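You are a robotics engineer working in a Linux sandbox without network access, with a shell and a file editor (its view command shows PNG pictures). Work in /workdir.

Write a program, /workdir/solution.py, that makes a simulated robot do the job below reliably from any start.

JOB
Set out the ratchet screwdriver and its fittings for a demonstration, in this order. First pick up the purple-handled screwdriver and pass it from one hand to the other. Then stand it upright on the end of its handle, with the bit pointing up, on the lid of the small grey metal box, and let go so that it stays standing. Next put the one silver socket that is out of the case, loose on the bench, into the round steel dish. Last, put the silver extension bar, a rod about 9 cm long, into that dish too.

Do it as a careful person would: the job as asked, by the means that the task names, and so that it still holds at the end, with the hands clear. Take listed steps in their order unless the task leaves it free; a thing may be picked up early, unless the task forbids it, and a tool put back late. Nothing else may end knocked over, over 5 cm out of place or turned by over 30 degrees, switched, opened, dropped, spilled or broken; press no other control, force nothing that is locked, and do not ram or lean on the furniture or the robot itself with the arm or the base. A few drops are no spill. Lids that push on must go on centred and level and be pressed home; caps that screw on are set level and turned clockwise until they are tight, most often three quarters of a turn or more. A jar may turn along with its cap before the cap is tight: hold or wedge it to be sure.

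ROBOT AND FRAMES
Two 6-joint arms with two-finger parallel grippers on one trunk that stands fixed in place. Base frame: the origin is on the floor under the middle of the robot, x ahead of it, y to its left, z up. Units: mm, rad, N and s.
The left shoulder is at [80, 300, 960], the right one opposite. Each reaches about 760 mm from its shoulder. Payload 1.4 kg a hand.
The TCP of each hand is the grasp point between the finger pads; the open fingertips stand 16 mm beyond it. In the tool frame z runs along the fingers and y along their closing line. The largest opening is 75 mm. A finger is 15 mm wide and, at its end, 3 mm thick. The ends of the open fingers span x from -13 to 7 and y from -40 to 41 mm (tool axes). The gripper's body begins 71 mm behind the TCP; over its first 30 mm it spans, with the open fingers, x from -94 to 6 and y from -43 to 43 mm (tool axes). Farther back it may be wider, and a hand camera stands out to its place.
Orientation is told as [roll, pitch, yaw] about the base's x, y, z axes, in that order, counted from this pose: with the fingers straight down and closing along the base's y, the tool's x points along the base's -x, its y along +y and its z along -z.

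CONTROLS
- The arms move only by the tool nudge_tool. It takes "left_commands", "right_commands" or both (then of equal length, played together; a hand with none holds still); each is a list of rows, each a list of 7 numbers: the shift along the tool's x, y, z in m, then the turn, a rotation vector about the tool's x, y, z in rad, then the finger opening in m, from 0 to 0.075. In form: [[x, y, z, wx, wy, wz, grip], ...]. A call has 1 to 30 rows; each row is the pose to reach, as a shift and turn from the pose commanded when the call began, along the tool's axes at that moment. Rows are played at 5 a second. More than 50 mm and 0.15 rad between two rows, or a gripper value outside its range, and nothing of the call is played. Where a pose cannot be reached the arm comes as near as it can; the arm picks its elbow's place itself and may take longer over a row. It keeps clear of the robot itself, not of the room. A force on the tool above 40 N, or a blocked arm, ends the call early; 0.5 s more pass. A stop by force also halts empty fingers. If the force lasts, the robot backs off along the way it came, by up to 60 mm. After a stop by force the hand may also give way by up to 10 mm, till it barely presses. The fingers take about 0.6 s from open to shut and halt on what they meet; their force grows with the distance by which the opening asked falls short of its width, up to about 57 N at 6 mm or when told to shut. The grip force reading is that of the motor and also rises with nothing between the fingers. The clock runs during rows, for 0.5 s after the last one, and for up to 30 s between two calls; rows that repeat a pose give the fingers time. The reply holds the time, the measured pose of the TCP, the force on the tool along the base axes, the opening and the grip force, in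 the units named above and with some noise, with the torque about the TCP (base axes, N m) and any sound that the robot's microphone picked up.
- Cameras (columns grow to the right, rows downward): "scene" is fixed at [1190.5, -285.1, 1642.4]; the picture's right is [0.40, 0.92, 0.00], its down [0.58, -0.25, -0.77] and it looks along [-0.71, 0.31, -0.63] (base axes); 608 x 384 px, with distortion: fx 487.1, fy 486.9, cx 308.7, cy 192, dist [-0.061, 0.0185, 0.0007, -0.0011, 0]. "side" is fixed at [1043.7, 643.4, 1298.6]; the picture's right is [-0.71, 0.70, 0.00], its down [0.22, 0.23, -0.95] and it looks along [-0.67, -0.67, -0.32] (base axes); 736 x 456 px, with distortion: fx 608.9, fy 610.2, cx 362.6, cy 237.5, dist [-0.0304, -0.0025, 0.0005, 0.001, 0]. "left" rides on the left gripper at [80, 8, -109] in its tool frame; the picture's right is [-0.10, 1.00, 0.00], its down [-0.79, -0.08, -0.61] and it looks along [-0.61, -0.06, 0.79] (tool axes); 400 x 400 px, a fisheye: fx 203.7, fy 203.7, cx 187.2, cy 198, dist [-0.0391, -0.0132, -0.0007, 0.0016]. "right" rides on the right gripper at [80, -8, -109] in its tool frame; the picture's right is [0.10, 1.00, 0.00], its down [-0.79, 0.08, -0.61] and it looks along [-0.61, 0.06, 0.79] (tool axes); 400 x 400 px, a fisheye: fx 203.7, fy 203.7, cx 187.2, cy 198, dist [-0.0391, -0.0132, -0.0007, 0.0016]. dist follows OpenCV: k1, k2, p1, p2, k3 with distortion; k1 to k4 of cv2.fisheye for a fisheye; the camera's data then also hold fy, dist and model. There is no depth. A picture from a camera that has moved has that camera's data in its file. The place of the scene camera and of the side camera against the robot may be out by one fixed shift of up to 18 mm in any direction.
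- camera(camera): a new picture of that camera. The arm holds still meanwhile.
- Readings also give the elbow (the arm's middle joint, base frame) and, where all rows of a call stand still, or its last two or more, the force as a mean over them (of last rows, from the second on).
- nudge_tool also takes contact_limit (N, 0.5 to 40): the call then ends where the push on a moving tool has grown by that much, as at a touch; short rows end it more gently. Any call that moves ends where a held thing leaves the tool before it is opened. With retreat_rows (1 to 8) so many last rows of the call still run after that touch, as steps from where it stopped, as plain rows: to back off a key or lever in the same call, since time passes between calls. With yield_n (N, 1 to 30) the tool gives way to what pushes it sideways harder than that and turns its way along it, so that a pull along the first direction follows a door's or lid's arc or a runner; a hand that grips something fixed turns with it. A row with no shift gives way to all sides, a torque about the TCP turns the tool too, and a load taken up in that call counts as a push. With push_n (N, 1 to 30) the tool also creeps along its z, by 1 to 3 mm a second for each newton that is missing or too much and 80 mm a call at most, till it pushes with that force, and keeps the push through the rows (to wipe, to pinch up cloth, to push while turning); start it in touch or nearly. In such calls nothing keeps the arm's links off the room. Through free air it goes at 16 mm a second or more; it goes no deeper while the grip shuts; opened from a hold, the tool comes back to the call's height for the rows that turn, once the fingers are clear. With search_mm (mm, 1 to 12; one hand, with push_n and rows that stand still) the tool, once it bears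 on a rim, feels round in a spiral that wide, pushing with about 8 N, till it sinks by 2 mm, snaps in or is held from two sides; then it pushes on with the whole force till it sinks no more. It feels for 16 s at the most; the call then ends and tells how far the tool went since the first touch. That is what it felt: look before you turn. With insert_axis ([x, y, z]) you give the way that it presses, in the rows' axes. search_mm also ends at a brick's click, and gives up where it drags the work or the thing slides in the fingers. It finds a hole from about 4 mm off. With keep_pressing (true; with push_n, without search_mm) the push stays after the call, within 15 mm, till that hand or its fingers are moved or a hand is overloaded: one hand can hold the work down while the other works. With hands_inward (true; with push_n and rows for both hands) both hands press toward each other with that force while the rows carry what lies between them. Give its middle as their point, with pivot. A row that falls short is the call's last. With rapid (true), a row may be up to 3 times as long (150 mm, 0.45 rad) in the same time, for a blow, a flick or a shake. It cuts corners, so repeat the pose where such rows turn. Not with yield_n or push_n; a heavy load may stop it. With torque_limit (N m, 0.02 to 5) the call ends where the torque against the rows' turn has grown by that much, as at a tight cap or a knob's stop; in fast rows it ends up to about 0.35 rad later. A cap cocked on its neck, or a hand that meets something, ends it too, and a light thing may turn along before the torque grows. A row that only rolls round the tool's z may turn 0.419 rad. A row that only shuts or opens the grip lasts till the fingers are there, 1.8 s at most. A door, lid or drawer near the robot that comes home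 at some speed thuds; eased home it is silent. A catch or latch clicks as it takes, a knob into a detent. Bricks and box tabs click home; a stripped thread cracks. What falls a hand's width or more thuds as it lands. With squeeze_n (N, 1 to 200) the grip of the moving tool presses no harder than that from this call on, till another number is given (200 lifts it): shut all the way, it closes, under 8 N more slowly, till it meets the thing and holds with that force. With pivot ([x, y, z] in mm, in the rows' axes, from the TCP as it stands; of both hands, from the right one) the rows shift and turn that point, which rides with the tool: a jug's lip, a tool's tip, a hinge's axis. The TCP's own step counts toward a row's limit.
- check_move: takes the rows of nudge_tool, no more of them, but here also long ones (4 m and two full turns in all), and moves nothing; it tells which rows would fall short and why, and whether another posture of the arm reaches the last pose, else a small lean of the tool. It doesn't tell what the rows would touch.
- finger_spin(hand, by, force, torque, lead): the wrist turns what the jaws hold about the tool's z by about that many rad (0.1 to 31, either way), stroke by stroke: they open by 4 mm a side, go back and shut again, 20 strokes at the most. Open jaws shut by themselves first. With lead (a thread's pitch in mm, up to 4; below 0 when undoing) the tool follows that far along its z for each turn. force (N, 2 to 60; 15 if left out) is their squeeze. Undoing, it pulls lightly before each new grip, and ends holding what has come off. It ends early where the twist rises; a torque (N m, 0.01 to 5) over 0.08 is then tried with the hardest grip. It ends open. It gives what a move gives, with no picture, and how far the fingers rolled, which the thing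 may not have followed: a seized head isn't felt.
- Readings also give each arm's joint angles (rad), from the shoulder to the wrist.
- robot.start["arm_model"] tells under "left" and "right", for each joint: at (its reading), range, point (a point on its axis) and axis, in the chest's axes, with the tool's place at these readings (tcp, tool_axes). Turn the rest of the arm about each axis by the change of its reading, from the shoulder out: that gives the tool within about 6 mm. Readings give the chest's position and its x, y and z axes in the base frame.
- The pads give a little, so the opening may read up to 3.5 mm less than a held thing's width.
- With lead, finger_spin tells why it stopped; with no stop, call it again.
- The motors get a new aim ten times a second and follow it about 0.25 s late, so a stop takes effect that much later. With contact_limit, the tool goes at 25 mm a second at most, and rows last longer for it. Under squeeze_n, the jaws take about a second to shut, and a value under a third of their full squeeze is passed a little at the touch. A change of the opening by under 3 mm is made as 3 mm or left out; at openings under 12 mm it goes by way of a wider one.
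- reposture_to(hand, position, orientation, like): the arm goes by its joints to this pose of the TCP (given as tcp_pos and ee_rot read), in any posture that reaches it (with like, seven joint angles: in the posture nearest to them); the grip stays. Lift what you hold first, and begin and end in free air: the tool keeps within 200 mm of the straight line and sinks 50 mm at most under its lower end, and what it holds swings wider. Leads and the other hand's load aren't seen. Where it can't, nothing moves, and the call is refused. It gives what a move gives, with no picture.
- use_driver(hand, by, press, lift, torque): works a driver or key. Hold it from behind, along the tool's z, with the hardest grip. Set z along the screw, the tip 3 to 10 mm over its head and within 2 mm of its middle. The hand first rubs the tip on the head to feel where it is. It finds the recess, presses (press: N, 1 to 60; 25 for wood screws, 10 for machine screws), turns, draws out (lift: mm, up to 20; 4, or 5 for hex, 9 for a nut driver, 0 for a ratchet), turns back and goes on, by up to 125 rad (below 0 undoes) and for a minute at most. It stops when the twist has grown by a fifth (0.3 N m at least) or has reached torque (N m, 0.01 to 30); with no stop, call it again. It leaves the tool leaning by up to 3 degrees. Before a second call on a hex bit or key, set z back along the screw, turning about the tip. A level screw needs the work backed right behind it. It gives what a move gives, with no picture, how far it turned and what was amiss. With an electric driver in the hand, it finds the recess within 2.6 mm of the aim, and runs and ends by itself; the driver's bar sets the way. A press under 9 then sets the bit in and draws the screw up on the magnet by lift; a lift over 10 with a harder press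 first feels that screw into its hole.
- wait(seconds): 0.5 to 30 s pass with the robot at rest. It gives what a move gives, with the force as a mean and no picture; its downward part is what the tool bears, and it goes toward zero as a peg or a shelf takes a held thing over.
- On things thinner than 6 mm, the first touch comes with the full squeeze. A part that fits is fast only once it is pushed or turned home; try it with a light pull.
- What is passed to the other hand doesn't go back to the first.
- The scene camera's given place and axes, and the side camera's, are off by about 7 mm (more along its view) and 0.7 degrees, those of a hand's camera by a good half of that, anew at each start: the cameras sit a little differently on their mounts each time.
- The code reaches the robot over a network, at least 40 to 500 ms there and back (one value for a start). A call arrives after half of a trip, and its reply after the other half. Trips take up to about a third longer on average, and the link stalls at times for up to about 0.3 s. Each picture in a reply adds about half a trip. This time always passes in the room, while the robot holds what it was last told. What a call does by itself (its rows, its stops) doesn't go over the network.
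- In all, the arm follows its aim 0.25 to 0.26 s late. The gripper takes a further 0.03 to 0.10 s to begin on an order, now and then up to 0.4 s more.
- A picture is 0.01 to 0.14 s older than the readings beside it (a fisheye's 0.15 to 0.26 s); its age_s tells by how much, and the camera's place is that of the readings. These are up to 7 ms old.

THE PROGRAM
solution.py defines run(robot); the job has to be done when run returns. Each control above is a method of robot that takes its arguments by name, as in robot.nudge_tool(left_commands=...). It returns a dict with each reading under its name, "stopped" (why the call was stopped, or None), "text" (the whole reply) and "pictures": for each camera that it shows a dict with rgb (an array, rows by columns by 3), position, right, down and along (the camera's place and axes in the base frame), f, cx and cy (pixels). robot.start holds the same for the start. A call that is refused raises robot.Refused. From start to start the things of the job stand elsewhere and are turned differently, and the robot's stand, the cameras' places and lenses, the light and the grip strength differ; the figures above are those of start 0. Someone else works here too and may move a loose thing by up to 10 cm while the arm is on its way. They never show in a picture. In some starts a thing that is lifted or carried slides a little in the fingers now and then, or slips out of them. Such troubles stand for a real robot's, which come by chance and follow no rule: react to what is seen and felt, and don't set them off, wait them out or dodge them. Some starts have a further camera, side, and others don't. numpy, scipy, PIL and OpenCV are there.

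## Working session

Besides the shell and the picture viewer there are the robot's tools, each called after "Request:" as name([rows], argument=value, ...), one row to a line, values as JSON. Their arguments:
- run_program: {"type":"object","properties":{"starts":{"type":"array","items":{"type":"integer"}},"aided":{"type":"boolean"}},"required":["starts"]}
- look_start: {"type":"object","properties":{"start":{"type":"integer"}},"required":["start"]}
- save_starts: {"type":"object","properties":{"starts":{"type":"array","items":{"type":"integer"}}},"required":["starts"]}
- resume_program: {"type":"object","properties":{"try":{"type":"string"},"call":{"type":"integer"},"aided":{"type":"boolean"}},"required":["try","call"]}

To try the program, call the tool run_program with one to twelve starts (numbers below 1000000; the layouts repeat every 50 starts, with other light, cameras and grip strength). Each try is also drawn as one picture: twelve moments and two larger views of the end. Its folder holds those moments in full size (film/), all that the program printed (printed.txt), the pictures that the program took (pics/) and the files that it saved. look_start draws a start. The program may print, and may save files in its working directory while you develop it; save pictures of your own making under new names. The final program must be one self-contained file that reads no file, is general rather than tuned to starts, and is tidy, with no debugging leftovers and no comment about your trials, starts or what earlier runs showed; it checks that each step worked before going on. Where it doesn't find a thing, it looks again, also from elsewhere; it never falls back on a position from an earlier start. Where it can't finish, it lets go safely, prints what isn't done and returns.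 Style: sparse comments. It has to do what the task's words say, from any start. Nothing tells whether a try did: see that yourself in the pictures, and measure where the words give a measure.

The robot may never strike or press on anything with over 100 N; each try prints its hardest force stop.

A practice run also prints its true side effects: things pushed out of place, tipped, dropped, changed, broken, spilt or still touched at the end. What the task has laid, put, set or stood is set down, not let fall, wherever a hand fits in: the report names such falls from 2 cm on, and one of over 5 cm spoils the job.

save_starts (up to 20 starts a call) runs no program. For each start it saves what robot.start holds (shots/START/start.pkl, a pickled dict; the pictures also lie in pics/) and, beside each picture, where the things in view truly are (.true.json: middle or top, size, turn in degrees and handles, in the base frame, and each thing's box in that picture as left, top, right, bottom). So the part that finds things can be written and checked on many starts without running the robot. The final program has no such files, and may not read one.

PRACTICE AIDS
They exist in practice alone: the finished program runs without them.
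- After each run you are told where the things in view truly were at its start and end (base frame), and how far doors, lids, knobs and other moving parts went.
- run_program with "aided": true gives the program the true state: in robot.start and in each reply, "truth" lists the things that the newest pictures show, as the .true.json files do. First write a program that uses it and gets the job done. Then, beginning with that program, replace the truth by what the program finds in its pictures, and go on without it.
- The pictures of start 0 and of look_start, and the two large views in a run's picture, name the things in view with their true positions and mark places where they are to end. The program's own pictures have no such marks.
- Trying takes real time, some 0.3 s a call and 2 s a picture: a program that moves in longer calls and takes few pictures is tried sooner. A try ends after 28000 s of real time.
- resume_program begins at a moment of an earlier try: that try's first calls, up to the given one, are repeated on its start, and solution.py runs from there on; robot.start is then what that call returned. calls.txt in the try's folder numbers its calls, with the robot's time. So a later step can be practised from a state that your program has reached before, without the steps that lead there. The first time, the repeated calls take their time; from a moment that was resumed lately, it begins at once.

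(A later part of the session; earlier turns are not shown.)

```bash
cd /workdir; cat src/40_world.py src/50_plan.py
```

```text
# ---------------------------------------------------------------- what is known

PLAY, DRIFT = np.radians([0.25, 0.25])
DOUBTS = {'scene eye': doubt([11, 11, 14], 0.6), 'side eye': doubt([11, 11, 14], 0.6)}
for _hand in HANDS:
    DOUBTS[_hand] = np.diag(np.radians([0.7, 1.0, 1.0, 2.2, 1.6, 2.6]) ** 2)
    DOUBTS[_hand + ' play'] = PLAY ** 2 * np.eye(6)
    DOUBTS[_hand + ' eye'] = doubt([3.5, 3.5, 4.5], 0.35)
SLOT = {name: slice(6 * i, 6 * i + 6) for i, name in enumerate([*DOUBTS, *OUTLINES])}
MATCH = dict(driver=0.33, socket=0.42, bar=0.42, dish=0.5, box=0.48)


class World:
    """Kalman filter over the errors of the joints and cameras and the poses of the things."""

    def __init__(self):
        self.state = np.zeros(6 * len(SLOT))
        self.spread = np.zeros((len(self.state),) * 2)
        for name, block in DOUBTS.items():
            self.spread[SLOT[name], SLOT[name]] = block
        self.joints, self.opening, self.things, self.holder, self.merit = {}, {}, {}, {}, {}

    def read(self, reply):
        for hand in HANDS:
            axes = Rotation.from_euler('xyz', reply[hand + '_ee_rot']).as_matrix() * [-1, 1, -1]
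            q = inverse(hand, pose(reply[hand + '_tcp_pos'], axes))
            moved = np.abs(q - self.joints.get(hand, q))
            play, keep = SLOT[hand + ' play'], np.ones(len(self.state))
            keep[play] = np.exp(-moved / 0.05)
            self.state *= keep
            self.spread *= np.outer(keep, keep)
            self.spread[play, play] += np.diag(1 - keep[play] ** 2) * PLAY ** 2
            self.spread[SLOT[hand], SLOT[hand]] += np.diag(moved) * DRIFT ** 2
            self.joints[hand], self.opening[hand] = q, reply[hand + '_grip_width']

    def offset(self, hand, state=None):
        state = self.state if state is None else state
        return state[..., SLOT[hand]] + state[..., SLOT[hand + ' play']]

    def angles(self, hand):
        return self.joints[hand] + self.offset(hand)

    def tool(self, hand, state=None):
        return forward(hand, self.joints[hand] + self.offset(hand, state))

    def camera(self, view, state):
        T, error = view.stated, state[..., SLOT[view.name + ' eye']]
        if view.name in HANDS:
            T = self.tool(view.name, state) @ inv(forward(view.name, self.joints[view.name])) @ T
        return T @ pose(error[..., :3], turn(error[..., 3:]))

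    def thing(self, name, state=None):
        T = twisted(self.things[name], (self.state if state is None else state)[..., SLOT[name]])
        return self.tool(self.holder[name], state) @ T if name in self.holder else T

    def held_by(self, hand):
        return next((name for name, holder in self.holder.items() if holder == hand), None)

    def in_hand(self, name):
        return twisted(self.things[name], self.state[SLOT[name]])

    def forget(self, name):
        for record in (self.things, self.holder, self.merit):
            record.pop(name, None)
        self.state[SLOT[name]] = self.spread[SLOT[name]] = self.spread[:, SLOT[name]] = 0

    def put(self, name, T, spread):
        self.forget(name)
        self.things[name], self.spread[SLOT[name], SLOT[name]] = T, spread

    def grip(self, name, hand):
        """The pads centre the thing's axis between them."""
        T = inv(self.tool(hand)) @ self.thing(name)
        along, flat = T[:3, 3] @ T[:3, 2], unit(T[:3, 2] * [1, 0, 1])
        place = (T[:3, 3] - along * T[:3, 2]) * [1, 0, 1] + along * flat
        self.put(name, pose(place, aligning(T[:3, 2], flat) @ T[:3, :3]), doubt(0.5, 1.0))
        self.holder[name] = hand
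        self.loosen(name, 3, 4)

    def loosen(self, name, shift, degrees):
        """Allow for a slide between the pads."""
        lever = np.eye(6)
        lever[:3, 3:] = -skew(self.in_hand(name)[:3, 3])
        self.spread[SLOT[name], SLOT[name]] += lever @ doubt([shift, 0, shift], [0, degrees, 0]) @ lever.T

    def expect(self, view, where):
        """The pose at which something should appear, its change with the state, and its spread."""
        states = self.state + np.vstack([0 * self.state, 1e-4 * np.eye(len(self.state))])
        cameras = self.camera(view, states)
        view.camera = cameras[0]
        T = cameras[0] @ inv(cameras) @ where(states)
        turns = Rotation.from_matrix(T[1:, :3, :3] @ T[0, :3, :3].T).as_rotvec()
        change = np.c_[T[1:, :3, 3] - T[0, :3, 3], turns].T / 1e-4
        depth = 0.008 * np.r_[T[0, :3, 3] - view.eye, 0, 0, 0]
        return T[0], change, change @ self.spread @ change.T + doubt(0.6, 0.2) + np.outer(depth, depth)

    def measure(self, view, outline, where, start=None, limit=12):
        prior, change, spread = self.expect(view, where)
        T, information, match = view.fit(outline, prior, spread, prior if start is None else start, limit)
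        gain = self.spread @ change.T @ inv(spread)
        self.state += gain @ twist_to(prior, T)
        self.spread -= gain @ (spread - inv(inv(spread) + information)) @ gain.T
        return match

    def calibrate(self, view):
        trial = copy.deepcopy(self)
        view.cover([])
        if trial.measure(view, fingers_outline, lambda state: trial.tool(view.name, state)) > 0.5:
            vars(self).update(vars(trial))

    def screen(self, view, name, depth=np.inf):
        """Mask the arms and the other things that stand nearer to the camera than depth."""
        view.camera = self.camera(view, self.state)
        groups = [(centres, radii + (1.5 if hand == view.name else 4)) for hand in HANDS
                  for centres, radii in arm_balls(hand, self.angles(hand), self.opening[hand])]
        groups += [(apply(self.thing(other), points), np.full(len(points), 5.0))
                   for other in self.things if other != name for points in skin(other)]
        view.cover([group for group in groups if np.linalg.norm(group[0] - view.eye, axis=1).min() < depth])

    def attempt(self, view, name, start=None):
        """A copy of the world with the thing fitted, where it is expected or from another start."""
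        trial = copy.deepcopy(self)

        def where(state):
            return trial.thing(name, state)

        if start is not None:
            if name in self.things:
                prior, _, spread = self.expect(view, where)
                start = pose(start[:3, 3], nearest_axes(name, start, prior))
                away = twist_to(prior, start)
            if name not in self.things or away @ inv(spread + doubt(5, 5)) @ away > 16:
                trial.put(name, start, doubt([30, 30, 0.6], [0.4, 0.4, 20]))
        T = trial.thing(name) if start is None else start
        self.screen(view, name, np.linalg.norm(T[:3, 3] - view.eye))
        return trial.measure(view, OUTLINES[name], where, start, 24 if start is None else 9), trial

    def locate(self, view, name, search):
        """Refine the thing's pose from a picture, or find it anew on the bench; tell how well it matched."""
        view.camera = self.camera(view, self.state)
        match, best, area, leader = 0.0, None, AREA, MATCH[name] + 0.2
        if name in self.things:
            match, best = self.attempt(view, name)
            if match > MATCH[name]:
                area, leader = np.clip(self.thing(name)[:2, 3] + [[-170], [170]], *AREA), match + 0.4
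            elif view.trace(OUTLINES[name], self.thing(name))[4] < 0.7:
                leader = max(leader, self.merit.get(name, 0))
        if search and name not in self.holder:
            self.screen(view, name)
            for mark, start in view.scan(name, area):
                rival, trial = self.attempt(view, name, start)
                merit = rival + 0.4 * mark - 0.08 * (name == 'socket' and start[2, 2] < 0.5)
                if rival > MATCH[name] and merit > leader:
                    leader, match, best = merit, rival, trial
                    best.merit[name] = merit
        if match <= MATCH[name]:
            return 0.0
        vars(self).update(vars(best))
        return match


def nearest_axes(name, T, reference):
    """Of the axes that show the thing as T does, those nearest to the reference's."""
    if name == 'box':
        return T[:3, :3] @ about(Z, np.pi * (T[:3, 0] @ reference[:3, 0] < 0))
    axis = T[:3, 2] * (-1 if name == 'socket' and T[:3, 2] @ reference[:3, 2] < 0 else 1)
    return aligning(reference[:3, 2], axis) @ reference[:3, :3]


# ---------------------------------------------------------------- planning

STRIDE = np.array([520, 480, 380, 230, 190, 110])
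OPENING = dict(driver=WIDE, socket=40, bar=32)
PAD = dict(driver=np.zeros(3), socket=np.array([0, 0, 6.0]), bar=np.array([3, 0, 14.0]))
# A grasp is: place along the thing's axis, angle round it, lean toward its far end, and a sign for which end that is.
USUAL = dict(driver=np.array([76, 0, 0.26, 1]), socket=np.array([0, 0, 0.75, 1]), bar=np.array([24, 0, 0.78, 1]))


def spare(world, hand, q, opening, near=None, lift=0.0):
    """Room in mm, for each set of joint angles: from the limits, the bench, each thing and the other arm.

    Less room is asked around the thing named near, and what is held counts as raised by lift."""
    groups, load = arm_balls(hand, q, opening), world.held_by(hand)
    tool = forward(hand, q)
    centres, radii = np.concatenate([c for c, _ in groups], 1), np.concatenate([r for _, r in groups])
    radii = radii + np.minimum(1.5 + 0.05 * np.linalg.norm(centres - tool[:, None, :3, 3], axis=-1), 13)
    if load:
        points = apply(tool @ world.in_hand(load), np.vstack(skin(load))) + lift * Z
        centres, radii = np.concatenate([centres, points], 1), np.c_[radii, np.full(points.shape[:2], 3.0)]
    above = centres[..., 2] - BENCH - radii
    tips = np.linalg.norm(centres - tool[:, None, :3, 3], axis=-1) < 20 + opening / 2
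    room = [150 * np.minimum(q - LOWEST, HIGHEST - q).min(1), np.where(tips, above + 6, above).min(1)]
    for name in world.things:
        if name != load:
            T = world.thing(name)
            extra = 12 * (name == 'driver' and name != near and T[2, 2] > 0.7) - (name == near)
            room.append((distance(name, T, centres) - radii).min(1) - extra)
    other = OTHER[hand]
    if other in world.joints:
        balls, sizes = map(np.concatenate, zip(*arm_balls(other, world.angles(other), world.opening[other])))
        gaps = cdist(centres.reshape(-1, 3), balls)
        gaps -= sizes
        room.append((gaps.min(1).reshape(radii.shape) - radii).min(1))
    return np.stack(room, 1)


def strain(world, hand, poses, opening, near=None, lift=0.0, comfort=6.0):
    """Cost of passing through these tool poses: under 100 if all can be reached with room to spare."""
    q = [inverse(hand, T) for T in poses]
    excess = np.max([np.maximum(LOWEST - angles, angles - HIGHEST).max(1) for angles in q], 0)
    cost, within = 1000 + 3000 * excess, excess < 0
    if within.any():
        room = np.min([spare(world, hand, angles[within], opening, near, lift) for angles in q], 0)
        cost[within] = 8 * (np.clip(1 - room / comfort, 0, 1) ** 2).sum(1)
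        cost[within] += (room.min(1) < 0) * (100 + 10 * np.minimum(-room.min(1), 80))
    return cost


def cheapest(cost, low, high, count=1200):
    """Random search that narrows in on the cheapest choice within the bounds."""
    rng = np.random.default_rng(0)
    low, high = np.array(low, float), np.array(high, float)
    tries = rng.uniform(low, high, (count, len(low)))
    values = cost(tries)
    for _ in range(9):
        order = np.argsort(values)[:24]
        a, b, c = (tries[order[rng.integers(24, size=count // 8)]] for _ in range(3))
        fresh = np.clip(a + 0.6 * (b - c) + rng.normal(0, 0.015, a.shape) * (high - low), low, high)
        tries, values = np.vstack([tries[order], fresh]), np.r_[values[order], cost(fresh)]
    return tries[values.argmin()], values.min()


def route(world, hand, goal, opening, near=None):
    """Joint waypoints to the goal that keep well clear of everything."""
    start, rng = world.angles(hand), np.random.default_rng(0)
    ends = spare(world, hand, np.array([start, goal]), opening, near)
    wanted = np.r_[0, 45, np.full(ends.shape[1] - 2, 20)]

    def length(a, b):
        return np.linalg.norm((a - b) * STRIDE, axis=-1)

    def clear(a, b, slack):
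        q = np.linspace(a, b, 3 + int(length(a, b) / 14))
        asked = np.minimum(*(room + 0.12 * length(q, end)[:, None] for room, end in zip(ends, (start, goal))))
        return (spare(world, hand, q, opening, near) > np.minimum(asked - 2, wanted) - slack).all()

    for slack in (0, 8):
        if clear(start, goal, slack):
            return [goal]
        ways = [[end] + [via for via in end + rng.normal(size=(90, 6)) * rng.uniform(0.05, 0.45, (90, 1))
                         if clear(end, via, slack)] for end in (start, goal)]
        pairs = sorted(((a, b) for a in ways[0] for b in ways[1]),
                       key=lambda p: length(start, p[0]) + length(*p) + length(p[1], goal))
        for a, b in pairs[:40] + pairs[40::max(len(pairs) // 250, 1)]:
            if clear(a, b, slack):
                return [a, b, goal]
    raise Trouble(f'the {hand} arm has no clear way')


def radial(axis, toward, around, lean):
    """Tool axes for gripping across an axis, coming in along toward, turned round the axis by around."""
    return squared(axis, toward) @ about(Z, around) @ about(Y, np.pi / 2 - lean)


def grasp(name, T, choice):
    along, around, lean, sign = np.moveaxis(choice, -1, 0)
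    if np.abs(T[..., 2, 2]).max() > 0.7:
        axes, point = radial(Z, X, around, lean - np.pi / 2), T[..., :3, 3] + 3 * Z
    else:
        axis = T[..., :3, 2] * np.where(sign > 0, 1, -1)[..., None]
        axes = radial(axis, -Z, around, lean)
        point = T[..., :3, 3] + along[..., None] * (T[..., :3, 2] if name == 'driver' else -axis)
    tool = pose(point - axes @ PAD[name], axes)
    tips = np.stack(grid((-6, 7), (-1, 1), [16.3]), 1) * [1, OPENING[name] / 2 + 3, 1]
    return shifted(tool, np.maximum(BENCH + 1.3 - apply(tool, tips)[..., 2].min(-1), 0)[..., None] * Z)


def backed(T, height):
    """The tool drawn up and a little back from a pose."""
    return shifted(T, height * (Z - 0.4 * T[..., :3, 2] * [1, 1, 0]))


def plan_grasp(world, hand, name):
    T = world.thing(name)
    low, high = dict(driver=([72, -0.05, 0, -1], [80, 0.05, 0.7, 1]), socket=([0, -0.05, 0, -1], [0, 0.05, 0.9, 1]),
                     bar=([0, -0.05, 0, -1], [30, 0.05, 0.92, 1]))[name]
    if abs(T[2, 2]) > 0.7:
        low, high = [0, -np.pi, 0, 1], [0, np.pi, 0.95, 1]

    def cost(choice):
        tool, away = grasp(name, T, choice), choice - USUAL[name]
        habit = 0.15 * np.abs(away[:, 0]) + 14 * np.abs(away[:, 2]) + 40 * (name == 'driver') * (choice[:, 3] <= 0)
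        habit += 300 * tool[:, 2, 1] ** 2 + 1.5 * inverse(hand, tool)[:, 4] ** 2
        return habit + strain(world, hand, [backed(tool, h) for h in (0, 25, 60)], OPENING[name], name)

    return cheapest(cost, low, high)


def holding(world, hand, name, tool):
    """The world as it will be once the thing is taken from this tool pose."""
    after = copy.deepcopy(world)
    after.put(name, inv(tool) @ world.thing(name), doubt(1, 1))
    after.holder[name] = hand
    return after


def over_dish(world, name, choice):
    """Tool pose for letting go, and the held thing's surface there."""
    yaw, pitch, roll, dx, dy, height = np.moveaxis(choice, -1, 0)
    tool = facing(np.zeros(3), yaw, pitch, roll)
    points = apply(tool @ world.in_hand(name), np.vstack(skin(name)))
    middle, dish = points.mean(-2), world.thing('dish')[:3, 3]
    step = np.stack([dish[0] + dx - middle[..., 0], dish[1] + dy - middle[..., 1],
                     DISH_FLOOR + height - points[..., 2].min(-1)], -1)
    return shifted(tool, step), points + step[..., None, :]


def plan_release(world, hand, name):
    """Where in the dish the thing can be let go lowest; the cost is mostly its fall in mm."""
    dish, radius = world.thing('dish')[:2, 3], SECTIONS[name][0][2]
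    bearing = np.arctan2(*(dish - BASES[hand][:2])[::-1])

    def cost(choice):
        tool, points = over_dish(world, name, choice)
        stray = np.linalg.norm(points[..., :2] - dish, axis=-1).max(1)
        fall = points[..., 2].mean(1) - DISH_FLOOR - (12.5 if name == 'socket' else radius)
        habit = np.maximum(fall, choice[:, 5]) + 4 * choice[:, 2] ** 2 + 30 * np.maximum(stray - 65, 0)
        if name == 'socket':
            habit += 0.06 * np.maximum(38 - np.abs(choice[:, 4] * np.cos(bearing) - choice[:, 3] * np.sin(bearing)), 0)
        return habit + 0.6 * strain(world, hand, [backed(tool, h) for h in (0, 20, 45)], 2 * radius + 14, 'dish', 8, 4)

    return cheapest(cost, [bearing - 1.4, 0.2, -0.7, -55, -55, 0], [bearing + 1.4, 1.4, 0.7, 55, 55, 38], 3200)


def plan_stow(world, name):
    """The hand that should take the thing, and whether it should put it in the dish itself."""
    options = []
    for hand in HANDS:
        apart = alone(world, hand)
        choice, cost = plan_grasp(apart, hand, name)
        if cost < 100:
            after = holding(apart, hand, name, grasp(name, world.thing(name), choice))
            options.append((cost + plan_release(after, hand, name)[1], hand, True))
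            near, far = (np.linalg.norm(world.thing('dish')[:3, 3] - BASES[h]) for h in (OTHER[hand], hand))
            if near < far:
                options.append((cost + 22 + np.clip(0.35 * (near - 660), 0, 60), hand, False))
    return min(options, default=(1000, None, False))


def alone(world, hand):
    """The world without the other arm, which can make way."""
    apart = copy.deepcopy(world)
    del apart.joints[OTHER[hand]]
    return apart


def on_bench(world, name, choice):
    """Tool pose that lays the held thing at a spot, turned as wanted, and the thing's pose there."""
    x, y, yaw = np.moveaxis(choice, -1, 0)
    held, hand = world.in_hand(name), world.holder[name]
    down = -world.tool(hand)[2, :3]
    if abs(held[:3, 2] @ down) > 0.7 and name == 'socket':
        own = pose(held[:3, 3], squared(-np.sign(held[:3, 2] @ down) * held[:3, 2], Z))
        rest = pose(np.stack([x, y, 0 * x + BENCH + 12.5], -1), about(Z, yaw))
    else:
        own = pose(held[:3, 3], squared(held[:3, 2], Z))
        rest = lying(x, y, *dict(driver=(BENCH + 15, yaw, 0.03), bar=(BENCH + 5.8, yaw, -0.03), socket=(BENCH + 9, yaw))[name])
    return shifted(rest @ inv(own), 0.7 * Z), rest


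def plan_relay(world, hand, name, taker):
    """A free spot on the bench where the taker gets a good hold of the thing."""
    later = alone(world, taker)
    later.forget(name)

    def cost(choice):
        tool, rest = on_bench(world, name, choice)
        usual = USUAL[name] + choice[:, 2:] * [0, rest[0, 2, 2] > 0.7, 0, 0]
        hold, points = grasp(name, rest, usual), apply(rest, np.vstack(skin(name)))
        crowd = sum(np.maximum(45 - distance(other, later.thing(other), points).min(1), 0) for other in later.things)
        edge = np.maximum(420 - points[..., 0].min(1), 0) + np.maximum(points[..., 0].max(1) - 690, 0)
        return (crowd + edge + 0.01 * np.linalg.norm(tool[:, :3, 3] - world.tool(hand)[:3, 3], axis=1)
                + strain(world, hand, [tool, backed(tool, 60)], OPENING[name], None, 12, 12)
                + strain(later, taker, [hold, backed(hold, 60)], OPENING[name], None, 0, 12))

    return cheapest(cost, [400, -420, -np.pi], [640, 420, np.pi], 3200)


def plumb(world, foot, yaw):
    """Tool pose that holds the screwdriver upright with its butt at foot."""
    held = world.in_hand('driver')
    return pose(foot, about(Z, yaw)) @ inv(pose(held[:3, 3], squared(held[:3, 2], Z)))


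def lid_point(world, spot):
    return apply(world.thing('box'), np.r_[spot, LID - BENCH][None])[0]


def plan_spot(world):
    """The place on the lid, near its middle, where the screwdriver least hinders the rest of the job."""
    def cost(spot):
        after = copy.deepcopy(world)
        after.put('driver', pose(lid_point(world, spot)), doubt(1, 1))
        return sum(plan_stow(after, name)[0] for name in ('socket', 'bar') if name in world.things)

    free = copy.deepcopy(world)
    free.forget('driver')
    best, least = (0, 0), cost((0, 0))
    if least > 6 + sum(plan_stow(free, name)[0] for name in ('socket', 'bar') if name in world.things):
        for spot in ((-26, -10), (-26, 10), (26, -10), (26, 10)):
            value = cost(spot) + 4
            if value < least:
                best, least = spot, value
    return best


def plan_stand(world, hand, spot):
    def cost(choice):
        tool = plumb(world, lid_point(world, spot), choice[:, 0])
        poses = [tool, shifted(tool, 40 * Z)] + [tool @ pose(-back * Z) for back in (35, 75)]
        return strain(world, hand, poses, WIDE, 'box', 12, 15) + 4 * (choice[:, 0] + 0.35 * SIDE[hand]) ** 2

    return cheapest(cost, [-2], [2], 200)


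def second_hold(world, giver, tool, choice):
    """The taker's tool pose on the handle, across from the giver's."""
    along, around, lean = np.moveaxis(choice, -1, 0)
    T = tool @ world.in_hand('driver')
    axes = radial(T[..., :3, 2], -tool[..., :3, 2], around * SIDE[giver], lean)
    return pose(T[..., :3, 3] + along[..., None] * T[..., :3, 2], axes)


ACROSS = np.array([32, -0.26, -0.35])


def plan_offer(world, giver):
    """The giver's tool pose that offers the screwdriver, bit up, low over the bench."""
    held, side = world.in_hand('driver'), SIDE[giver]
    own, apart = pose(held[:3, 3], squared(held[:3, 2], Z)), alone(world, giver)
    later = alone(world, OTHER[giver])
    later.forget('driver')

    def offer(choice):
        return pose(choice[..., :3], about(X, side * choice[..., 3]) @ about(Z, -side * choice[..., 4])) @ inv(own)

    def cost(choice):
        tool = offer(choice)
        hold = second_hold(world, giver, tool, ACROSS)
        habit = np.abs(choice - [430, 0, 985, 0.26, 1.4]) @ [0.05, 0.02, 0.15, 10, 10]
        return (habit + strain(apart, giver, [tool, tool @ pose(-90 * Z)], WIDE, None, 0, 35)
                + strain(later, OTHER[giver], [hold, hold @ pose(-90 * Z)], WIDE, None, 0, 35))

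    choice, value = cheapest(cost, [380, -90, 980, 0.05, 1.1], [480, 90, 1060, 0.45, 1.6])
    return offer(choice), value


def plan_take(world, taker):
    giver = OTHER[taker]

    def cost(choice):
        hold = second_hold(world, giver, world.tool(giver), choice)
        return (np.abs(choice - ACROSS) @ [0.6, 8, 25] + strain(world, taker, [hold @ pose(-90 * Z)], WIDE, 'driver')
                + strain(world, taker, [hold, hold @ pose(-20 * Z)], 42, 'driver'))

    return cheapest(cost, [22, -0.7, -0.5], [42, 0.7, -0.2], 400)


def plan_view(world, hand, target, bearing, span):
    """A tool pose whose camera sees the target from about that bearing and that far."""
    def tool(choice):
        yaw, pitch, dip, far = np.moveaxis(choice, -1, 0)
        sight = about(Z, yaw) @ about(Y, dip) @ X
        return facing(target - far[..., None] * sight, yaw, pitch) @ pose([-80, 0, 109])

    def cost(choice):
        rise = np.pi / 2 - choice[:, 1] - choice[:, 2]
        habit = 30 * (choice[:, 0] - bearing) ** 2 + 0.08 * np.abs(choice[:, 3] - span) + 60 * (rise - 0.3) ** 2
        return habit + 10 * (choice[:, 2] - 0.3) ** 2 + strain(world, hand, [tool(choice)], WIDE, None, 0, 35)

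    choice, value = cheapest(cost, [bearing - 1, 0.2, 0, span - 30], [bearing + 1, 1.5, 0.9, span + 160], 600)
    return tool(choice), value
```

```bash
cd /workdir; cat dev/lib.py dev/exp_common.py dev/e2.py dev/t_plan.py dev/logs.py dev/t_seq.py; ls runs; ls runs/004_start4 | head -20
```

```text
import glob,sys
sys.path.insert(0,'/workdir/dev')
for _f in sorted(glob.glob('/workdir/src/*.py')): exec(compile(open(_f).read(),_f,'exec'))
np.set_printoptions(precision=2,suppress=True,linewidth=170)
def draw(view,outline,T,im=None,k=2,col=(0,255,0)):
    if im is None: im=cv2.resize(view.lens['rgb'][:,:,::-1],None,fx=k,fy=k,interpolation=cv2.INTER_CUBIC)
    for u in view.trace(outline,T)[0]: cv2.circle(im,tuple(((u+.5)*k-.5).round().astype(int)),1 if k>3 else 0,col,-1)
    return im
def sheet(ims,cols,path):
    ims=list(ims)
    while len(ims)%cols: ims.append(np.zeros_like(ims[0]))
    cv2.imwrite(path,np.vstack([np.hstack(ims[i:i+cols]) for i in range(0,len(ims),cols)]))
def truepose(name,T):
    n={'box':'die-cast box','dish':'steel parts dish','socket':'thirteen millimetre socket','bar':'extension bar','driver':'ratchet screwdriver'}[name]
    if n not in T: return None
    t=T[n];c=np.array(t['centre'])
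    if name=='box': return pose([*c[:2],900],about(Z,np.radians(t['yaw'])))
    if name=='dish': return pose([*c[:2],900])
    if name=='socket': return pose([*c[:2],np.mean(t['foot_top_z'])])
    if name=='bar': return lying(*c,np.radians(t['yaw']+90),np.radians(90-t['tilt']))
    if 'cross-head bit' in T: d=unit(np.array(T['cross-head bit']['centre'])-c)
    elif 'ratchet collar' in T: d=unit(np.array(T['ratchet collar']['axis']))
    else: return None
    return pose(c-53.5*d,aligning(Z,d))


def shot(s):
    import pickle,json
    d=pickle.load(open(f'/workdir/shots/{s}/start.pkl','rb'));T={}
    for f in glob.glob(f'/workdir/shots/{s}/pics/*.true.json'):
        for t in json.load(open(f))['things']: T[t['name']]=t
    return d,T
import pickle
class Arm:
    def __init__(s,robot):
        s.r=robot;s.last=robot.start;s.cmd={h:read(robot.start,h) for h in('left','right')};s.grip={'left':.075,'right':.075};s.n=0;s.log=[]
    def note(s,tag,r):
        s.last=r
        if 'time' in r: s.lastread=r
        if 'out of reach' in r['text'] or r['stopped']: print(r['stopped'],[l for l in r['text'].split('\n') if 'reach' in l or 'stop' in l])
        s.log.append((tag,{k:v for k,v in r.items()},{h:T.copy() for h,T in s.cmd.items()}))
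    def save(s):
        pickle.dump(s.log,open('log.pkl','wb'))
    def rep(s,h,tag=''):
        T=read(s.last,h);C=s.cmd[h]
        print(tag,h,'t',s.last['time'],'pos',T[:3,3].round(1),'err',(T[:3,3]-C[:3,3]).round(1),np.degrees(Rot.from_matrix(T[:3,:3]@C[:3,:3].T).as_rotvec()).round(1),'F',s.last[h+'_wrist_force'],'w',s.last[h+'_grip_width'],s.last[h+'_grip_force'],'stop',s.last['stopped'])
    def path(s,h,Ts,grip=None,**kw):
        if grip is not None: s.grip[h]=grip
        for i in range(0,len(Ts),30):
            rows=[]
            for T in Ts[i:i+30]:
                D=np.linalg.inv(s.cmd[h])@T
                rows.append([*map(float,D[:3,3]/1000),*map(float,Rot.from_matrix(D[:3,:3]).as_rotvec()),s.grip[h]])
            r=s.r.nudge_tool(**{h+'_commands':rows},**kw)
            s.cmd[h]=Ts[i:i+30][-1]
            s.note('move',r)
        s.rep(h)
        return r
    def line(s,h,T,step=30,turn=.1,**kw):
        A=s.cmd[h];w=Rot.from_matrix(A[:3,:3].T@T[:3,:3]).as_rotvec()
        n=int(max(1,np.ceil(np.linalg.norm(T[:3,3]-A[:3,3])/step),np.ceil(np.linalg.norm(w)/turn)))
        return s.path(h,[pose(A[:3,3]+(T[:3,3]-A[:3,3])*k/n,A[:3,:3]@Rot.from_rotvec(w*k/n).as_matrix()) for k in range(1,n+1)],**kw)
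    def joints(s,h,T,**kw):
        a,b=ik(h,s.cmd[h]),ik(h,T)
        n=1
        while True:
            Ts=[fk(h,a+(b-a)*k/n) for k in range(n+1)]
            if all(np.linalg.norm(A[:3,3]-B[:3,3])<35 and Rot.from_matrix(A[:3,:3].T@B[:3,:3]).magnitude()<.12 for A,B in zip(Ts,Ts[1:])):break
            n+=1
        return s.path(h,Ts[1:],**kw)
    def cam(s,c,tag=''):
        r=s.r.camera(camera=c);s.note('cam '+c+' '+tag,r);return r
def tool(yaw,pitch,roll=0):
    return Rz(np.radians(yaw))@Ry(-np.radians(pitch))@R0@Rz(np.radians(roll))
def thing(r,name):
    t=r['truth']
    if isinstance(t,dict): t=t['things']
    return next(x for x in t if x['name']==name)
def grasp(butt,d,s,az,p):
    p=np.radians(p);az=az-d*(az@d);az=az/np.linalg.norm(az)
    z=az*np.cos(p)+d*np.sin(p);x=-d*np.cos(p)+az*np.sin(p)
    return pose(butt+s*d,np.c_[x,np.cross(z,x),z])
def driver(r):
    c=np.array(thing(r,'ratchet screwdriver')['centre'])
    try: d=np.array(thing(r,'cross-head bit')['centre'])-c
    except StopIteration: d=np.array(thing(r,'ratchet collar')['axis'])
    d=d/np.linalg.norm(d);return c-53.5*d,d
def shift(T,v):
    T=T.copy();T[:3,3]+=v;return T
def settle(a,h,T,n=2,**kw):
    for i in range(n):
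        M=read(a.lastread,h);C=a.cmd[h]
        a.line(h,pose(C[:3,3]+T[:3,3]-M[:3,3],T[:3,:3]@M[:3,:3].T@C[:3,:3]),**kw)
    print('  settled',(read(a.lastread,h)[:3,3]-T[:3,3]).round(1),np.degrees(Rot.from_matrix(read(a.lastread,h)[:3,:3]@T[:3,:3].T).as_rotvec()).round(1))
def rel(a,h):
    r=a.cam('scene');b,d=driver(r);T=read(a.lastread,h)
    print('  driver',b.round(1),d.round(3),'in',h,(T[:3,:3].T@(b-T[:3,3])).round(1),(T[:3,:3].T@d).round(3),'s',((T[:3,3]-b)@d).round(1));return b,d
def run(robot):
    a=Arm(robot);Z=np.array([0,0,1.])
    b,d=driver(robot.start)
    for h in('left','right'):
        T=a.cmd[h].copy();T[2,3]=1020;T[0,3]-=10
        r=a.line(h,T)
    G=grasp(b,d,76,-Z,15)
    a.joints('right',shift(G,[-20,0,80]));a.cam('right')
    a.line('right',shift(G,[0,0,5]));settle(a,'right',shift(G,[0,0,2]));a.cam('right')
    a.line('right',a.cmd['right'],grip=0);a.cam('right');rel(a,'right')
    a.line('right',shift(G,[-10,0,80]));a.cam('right');rel(a,'right')
    B=Rx(-np.radians(15));d=B@Z;b=np.array([400,-10,1010.])
    ar=B@Rz(np.radians(80))@[1,0,0];al=B@Rz(np.radians(80-165))@[1,0,0]
    H=grasp(b,d,76,ar,15)
    a.joints('right',H);settle(a,'right',H);a.cam('right')
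    b,d=rel(a,'right')
    G=grasp(b,d,32,al,-20)
    a.joints('left',shift(G,-al*90));a.cam('left');a.cam('right');a.cam('side')
    a.line('left',shift(G,-al*40));settle(a,'left',shift(G,-al*40));a.cam('left')
    a.line('left',G);settle(a,'left',G);a.cam('left');a.cam('right');a.cam('side');rel(a,'left')
    a.line('left',a.cmd['left'],grip=0);a.cam('left');rel(a,'left')
    a.line('right',a.cmd['right'],grip=.075);a.cam('left');rel(a,'left')
    a.line('right',shift(a.cmd['right'],-ar*90));a.cam('right');a.cam('left');b,d=rel(a,'left')
    box=np.array(thing(robot.start,'box cover plate')['centre']);box[2]=943
    def want(height,yaw):
        b,d=rel(a,'left');T=read(a.lastread,'left')
        ax=np.cross(d,Z);R=Rot.from_rotvec(ax/np.linalg.norm(ax)*np.arccos(d@Z)).as_matrix()
        z=R@T[:3,2];R=Rz(np.radians(yaw)-np.arctan2(z[1],z[0]))@R
        return pose(box+Z*height+R@(T[:3,3]-b),R@T[:3,:3])
    T=want(50,-20);print(ik('left',T));a.joints('left',T);a.cam('left')
    T=want(20,-20);settle(a,'left',T);a.cam('left')
    V=pose([440,20,1040],tool(60,55));print(ik('right',V));a.joints('right',V);a.cam('right');a.cam('side')
    T=want(10,-20);settle(a,'left',T);a.cam('left');a.cam('right');rel(a,'left')
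    for i in range(12):
        a.line('left',shift(a.cmd['left'],[0,0,-2]));b,d=rel(a,'left')
        if b[2]<943.6 : break
    a.line('left',shift(a.cmd['left'],[0,0,-2]));rel(a,'left');a.cam('left');a.cam('right')
    a.line('left',a.cmd['left'],grip=.075);rel(a,'left');a.cam('left');a.cam('right')
    z=a.cmd['left'][:3,2]
    a.line('left',shift(a.cmd['left'],-z*70));rel(a,'left');a.cam('left');a.cam('right');a.cam('side')
    robot.wait(seconds=3);rel(a,'left')
    a.save()
exec(open('dev/lib.py').read())
import time
for s in map(int,sys.argv[1:]):
    d,T=shot(s);w=World();w.read(d);t0=time.time()
    for n in OUTLINES: w.put(n,truepose(n,T),doubt(1,1))
    for h in HANDS: w.joints[h]=inverse(h,facing([330,330*SIDE[h],1090],-.35*SIDE[h],.6))
    c,v=plan_grasp(w,'right','driver');line=f'{s} drv {c} {v:.0f}'
    spot=plan_spot(w);line+=f' spot {spot} {time.time()-t0:.0f}s'
    u=holding(w,'right','driver',grasp('driver',w.thing('driver'),c));O,v=plan_offer(u,'right');u.joints['right']=inverse('right',O)
    c,v2=plan_take(u,'left');line+=f' offer {u.thing("driver")[:3,3].round()} {v:.0f} take {c} {v2:.0f}'
    H=second_hold(u,'right',O,c);u=holding(u,'left','driver',H);u.joints['right']=w.joints['right']
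    c,v=plan_stand(u,'left',spot);line+=f' stand {c} {v:.0f}'
    foot=lid_point(w,spot);u.joints['left']=inverse('left',plumb(u,foot,c[0]))
    for b in(1.57,.5):
        V,v=plan_view(u,'right',foot+90*Z,c[0]+b,240);line+=f' view {np.degrees(np.arctan2(V[1,2],V[0,2])-c[0]):.0f} {v:.0f}'
    w.put('driver',pose(foot),doubt(1,1));line+='\n    '
    for n in('socket','bar'):
        v,h,direct=plan_stow(w,n);line+=f' | {n} {h} {direct} {v:.0f}'
        if h is None: continue
        c,v=plan_grasp(w,h,n);u=holding(w,h,n,grasp(n,w.thing(n),c));u.joints[h]=inverse(h,backed(grasp(n,w.thing(n),c),60));line+=f' {c} {v:.0f}'
        if direct: c,v=plan_release(u,h,n);line+=f' rel {c.round(1)} {v:.0f}'
        else: c,v=plan_relay(u,h,n,OTHER[h]);line+=f' relay {c.round(1)} {v:.0f}'
        w.forget(n)
    print(line,flush=True)
import pickle
def pics(run):
    L=pickle.load(open(f'runs/{run}/log.pkl','rb'));out=[];last=None
    for tag,r,c in L:
        if 'time' in r: last=r
        for n,p in r['pictures'].items(): out.append((n,p,last,{t['name']:t for t in r.get('truth',[])}))
    return out
exec(open('dev/lib.py').read())
import logs,time
for run in sys.argv[1:]:
    d,T=shot(int(run.split('start')[1]));w=World();w.read(d)
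    P=[(c,d['pictures'][c],d,T) for c in('scene','side','left','right')]+logs.pics(run)
    for i,(c,p,r,_) in enumerate(P):
        if i>9 and c=='left' and i%4 or i>30: continue
        w.read(r);v=View(c,p);t0=time.time()
        if not v.usable: continue
        if c in HANDS: w.calibrate(v)
        line=f'{c:5s}'
        for n in('box','dish','driver','bar','socket') if i not in(2,3) else ():
            m=w.locate(v,n)
            line+=f' | {n[:2]} {m:.2f} '+(' '.join('%4.0f'%x for x in w.thing(n)[:3,3]-truepose(n,T)[:3,3])+('r' if abs(w.thing(n)[:3,2]@truepose(n,T)[:3,2]-1)>.1 else ' ') if n in w.things else ' '*15)
        if i<6 or i>25 and i%2: print(line,'%.1f'%(time.time()-t0))
    for h in HANDS: print(h,np.degrees(w.state[SLOT[h]]),np.degrees(np.sqrt(np.diag(w.spread)[SLOT[h]])),w.state[SLOT[h+' eye']][:3])
003_start0
004_start4
005_start4
006_start0
006_start15
006_start27
006_start9
calls.txt
film
film.png
log.pkl
pics
printed.txt
solution.py
```

View /workdir/start0/pics/000_scene.png

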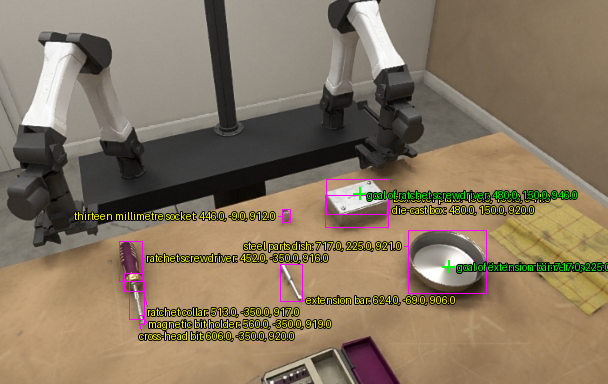

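```bash
cd /workdir; cut -c1-220 runs/004_start4/printed.txt | head -120; head -30 runs/004_start4/calls.txt | cut -c1-200
```

```text
 left t 1.8 pos [ 295.8  299.6 1015.3] err [-1.3  0.1 -4.7] [ 0.   1.  -0.1] F [-2.0, -0.1, -3.6] w 74.9 0.0 stop None
 right t 3.8 pos [ 292.1 -298.6 1015.9] err [-0.7 -0.1 -4.1] [-0.   0.7  0.1] F [-3.2, 0.9, -3.8] w 74.9 0.1 stop None
 right t 5.7 pos [ 450.8 -299.4  997.2] err [-3.7  0.6  0.6] [-0.   0.6  0.3] F [-4.1, 0.0, -1.1] w 74.9 0.0 stop None
 right t 7.9 pos [ 474.9 -299.9  926.9] err [0.4 0.1 5.3] [ 0.  -0.5  0.2] F [0.6, -0.1, 2.6] w 74.9 0.0 stop None
 right t 9.2 pos [ 474.5 -299.7  917.4] err [0.4 0.4 4.1] [-0.1 -0.5  0.2] F [5.0, 0.0, 1.9] w 74.9 0.1 stop None
 right t 10.4 pos [ 474.5 -299.5  917.1] err [0.4 0.9 2.6] [-0.2 -0.6  0.2] F [-1.6, -0.4, -0.4] w 74.9 0.1 stop None
  settled [ 0.   0.5 -1.5] [-0.1 -0.   0. ]
 right t 12.5 pos [ 474.1 -299.7  916.7] err [0.  0.7 2.2] [-0.1 -0.3  0.1] F [-3.6, 0.4, -0.4] w 28.9 55.1 stop None
  driver [ 398.5 -298.7  914.6] [ 1.    -0.006  0.026] in right [ 73.2   0.9 -19.1] [-0.967 -0.004  0.254] s 75.6
 right t 15.4 pos [ 462.5 -300.3  985.7] err [ -2.   -0.3 -10.9] [ 0.   2.1 -0.1] F [8.5, 0.4, 2.2] w 28.9 56.1 stop None
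  driver [ 387.5 -298.7  986.3] [ 1.    -0.006 -0.006] in right [ 72.5   1.5 -19.3] [-0.967 -0.004  0.255] s 75.0
 right t 21.0 pos [ 401.4    8.6 1068.7] err [  1.4  -1.1 -14.7] [-1.4  3.2 -0.4] F [0.6, -0.6, -1.2] w 28.9 55.5 stop None
 right t 22.2 pos [ 400.1   10.  1082. ] err [  1.5  -0.7 -16.1] [-1.4  3.  -0.5] F [3.5, 2.1, 0.3] w 28.9 56.1 stop None
 right t 23.4 pos [ 399.3    9.7 1082.2] err [  0.8  -0.7 -17.3] [-1.5  3.  -0.4] F [1.0, 0.3, -5.1] w 28.9 55.4 stop None
  settled [-0.7  0.  -1.2] [-0.1  0.   0.2]
  driver [ 386.4  -12.7 1015.9] [-0.026  0.293  0.956] in right [ 65.8  12.  -24.3] [-0.958  0.031  0.286] s 69.6
 left t 29.2 pos [ 381.1   84.3 1020.8] err [ 3.4  1.  -2.4] [0.2 0.9 0.6] F [2.6, -0.2, 2.0] w 74.9 0.1 stop None
 left t 32.5 pos [ 380.1   36.8 1034.9] err [-2.   1.6 -1.2] [ 0.1  0.3 -0. ] F [-6.7, 3.5, 0.1] w 74.9 0.1 stop None
 left t 33.7 pos [ 381.9   35.4 1036.6] err [-2.1  1.8 -0.8] [ 0.   0.2 -0.2] F [-4.9, 2.2, -0.3] w 74.9 0.0 stop None
 left t 35.0 pos [ 382.9   34.9 1036.3] err [-1.3  1.5 -0.6] [0. 0. 0.] F [-1.8, 1.3, 0.3] w 74.9 0.2 stop None
  settled [ 0.8 -0.3  0.2] [ 0.  -0.2  0.3]
 left t 36.9 pos [ 384.6   -1.1 1047.6] err [-1.   2.2  1.2] [-0.3 -0.8  0.3] F [-4.7, 3.6, -1.1] w 74.9 0.1 stop None
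 left t 38.1 pos [ 385.6   -3.6 1046.6] err [-0.9  1.9  1.3] [-0.3 -1.   0.1] F [-3.3, 2.5, 0.1] w 74.9 0.0 stop None
 left t 39.2 pos [ 385.8   -3.7 1046.7] err [-0.7  1.5  1.6] [-0.2 -0.7 -0. ] F [-2.2, 1.3, 0.0] w 74.9 0.0 stop None
  settled [ 0.2 -0.4  0.3] [ 0.1  0.3 -0.1]
  driver [ 386.7  -12.9 1016.9] [-0.032  0.297  0.954] in left [29.2  0.3 10.8] [-0.937 -0.011 -0.348] s 31.2
 left t 43.4 pos [ 383.4   -5.1 1045.5] err [-3.1  0.1  0.4] [-0.  -0.6 -0.7] F [-1.4, 0.0, 0.1] w 33.1 55.9 stop None
  driver [ 390.4  -13.6 1016.8] [-0.026  0.291  0.956] in left [28.1  6.5 10.5] [-0.939 -0.01  -0.344] s 30.1
 right t 46.1 pos [ 410.8    3.4 1088.3] err [ 12.3  -7.  -11.2] [-1.   0.9 -2.9] F [2.8, -1.8, -3.0] w 74.9 0.1 stop None
  driver [ 386.3  -14.2 1014.7] [0.013 0.285 0.958] in left [28.1  6.4 10.5] [-0.94   0.008 -0.342] s 30.0
 right t 49.1 pos [ 384.8  -74.1 1122.9] err [1.9 1.1 0.4] [-0.1 -0.8 -0.3] F [2.7, 1.3, 0.4] w 74.9 0.1 stop None
  driver [ 389.3  -13.2 1012.7] [0.013 0.285 0.958] in left [28.3  6.2 11. ] [-0.938  0.009 -0.345] s 30.3
  driver [ 389.3  -13.2 1012.7] [0.013 0.285 0.958] in left [28.3  6.2 11. ] [-0.938  0.009 -0.345] s 30.3
[-0.20119235 -0.15298228  2.25739428 -0.17732699  0.13870927  0.06074031]
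 left t 54.7 pos [ 474.7  193.3 1009.1] err [ -2.6  -0.8 -14.2] [ 0.6  2.5 -0.5] F [6.6, -1.7, 1.1] w 32.4 55.9 stop None
  driver [482.2 193.4 974.6] [ 0.052 -0.045  0.998] in left [29.1  2.7 19.8] [-0.945 -0.021 -0.326] s 34.0
 left t 57.2 pos [469.2 202.2 993.3] err [ -4.    0.2 -18. ] [ 0.9  3.6 -0.1] F [2.7, -3.2, 0.4] w 32.4 55.5 stop None
 left t 58.5 pos [469.7 201.6 995.9] err [ -5.    0.5 -19.1] [ 0.8  3.9 -0. ] F [4.0, -1.7, 0.2] w 32.4 56.3 stop None
  settled [-1.   0.4 -1.1] [-0.1  0.3  0.1]
[ 0.60374754  0.24278694  1.56602606  0.42140961 -0.35913442 -0.26599394]
 right t 61.8 pos [ 438.7   18.3 1041.1] err [-1.3 -1.7  1.1] [ 0.3 -0.1 -0.1] F [-5.2, -4.0, -3.5] w 74.9 0.1 stop None
  driver [478.7 200.7 961.5] [0.006 0.006 1.   ] in left [29.4  2.8 19.6] [-0.945 -0.016 -0.326] s 34.2
 left t 64.9 pos [470.7 200.9 997. ] err [-5.1  0.7 -9.4] [0.3 2.5 0.2] F [0.5, -0.4, 3.1] w 32.4 55.9 stop None
 left t 66.0 pos [471.1 200.8 986.5] err [ -4.9   0.6 -10.2] [0.1 2.4 0.2] F [-1.7, 0.2, 0.8] w 32.4 56.2 stop None
  settled [ 0.3 -0.1 -0.7] [-0.2 -0.1 -0.1]
  driver [480.  199.7 952.5] [0.    0.006 1.   ] in left [29.3  2.6 19.3] [-0.945 -0.013 -0.325] s 34.0
 left t 69.2 pos [471.  201.2 984.4] err [ -5.    1.  -10.3] [0.1 2.5 0.2] F [0.4, -0.3, 1.3] w 32.4 55.8 stop None
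  driver [480.  201.  950.5] [0. 0. 1.] in left [29.2  3.5 19.1] [-0.945 -0.019 -0.325] s 33.9
 left t 71.2 pos [470.9 201.1 981.9] err [ -5.1   0.9 -10.8] [0.2 2.6 0.2] F [0.1, 0.1, 1.1] w 32.4 55.7 stop None
  driver [480.  201.  948.5] [0. 0. 1.] in left [28.7  3.6 19. ] [-0.945 -0.019 -0.327] s 33.4
 left t 73.1 pos [470.8 200.5 980.7] err [ -5.2   0.3 -10. ] [0.1 2.5 0.1] F [-1.8, 0.2, 0.7] w 32.4 56.1 stop None
  driver [480.  201.  946.5] [0. 0. 1.] in left [29.5  4.2 19.1] [-0.945 -0.019 -0.325] s 34.2
 left t 75.0 pos [471.1 200.9 978. ] err [ -4.9   0.7 -10.7] [0.1 2.6 0.2] F [-0.9, 0.9, 0.7] w 32.4 55.9 stop None
  driver [479.7 201.  944.5] [0.006 0.    1.   ] in left [29.   3.6 18.5] [-0.947 -0.017 -0.321] s 33.4
 left t 76.7 pos [470.8 201.2 976.8] err [-5.2  1.  -9.9] [0.1 2.4 0.2] F [-0.6, -0.4, 1.5] w 32.4 56.5 stop None
  driver [480.  200.7 943.5] [0.    0.006 1.   ] in left [28.6  3.2 19.1] [-0.945 -0.012 -0.325] s 33.3
 left t 78.5 pos [471.7 200.7 976.7] err [-4.3  0.5 -8. ] [0.1 2.2 0.2] F [-0.2, 0.1, 1.6] w 32.4 55.7 stop None
  driver [481.3 200.7 943.5] [-0.006  0.006  1.   ] in left [28.5  3.8 19.2] [-0.945 -0.014 -0.327] s 33.3
 left t 82.2 pos [473.7 200.  980.4] err [-2.3 -0.2 -4.3] [0.  1.2 0.3] F [-0.4, 0.7, 1.0] w 74.9 0.0 stop None
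  driver [482.  200.  943.5] [0. 0. 1.] in left [32.7  3.3 18.6] [-0.953 -0.013 -0.304] s 36.9
 left t 85.7 pos [ 417.1  221.8 1006.5] err [ 4.2 -1.4  1.9] [-0.1 -0.4  0.3] F [5.0, -2.2, 0.8] w 74.9 0.1 stop None
  driver [482.  200.  943.5] [0. 0. 1.] in left [41.4  1.7 83.3] [-0.96  -0.006 -0.279] s 63.0
  driver [482.  200.  943.5] [0. 0. 1.] in left [41.4  1.7 83.3] [-0.96  -0.006 -0.279] s 63.0
1 1.8 s nudge_tool
2 3.8 s nudge_tool
3 5.7 s nudge_tool
4 6.2 s camera
5 7.9 s nudge_tool
6 9.2 s nudge_tool
7 10.4 s nudge_tool
8 10.8 s camera
9 12.5 s nudge_tool
10 13.0 s camera
11 13.6 s camera
12 15.4 s nudge_tool
13 15.9 s camera
14 16.5 s camera
15 21.0 s nudge_tool
16 22.2 s nudge_tool
17 23.4 s nudge_tool
18 23.9 s camera
19 24.5 s camera
20 29.2 s nudge_tool
21 29.7 s camera
22 30.3 s camera
23 31.0 s camera
24 32.5 s nudge_tool
25 33.7 s nudge_tool
26 35.0 s nudge_tool
27 35.4 s camera
28 36.9 s nudge_tool
29 38.1 s nudge_tool
30 39.2 s nudge_tool
```

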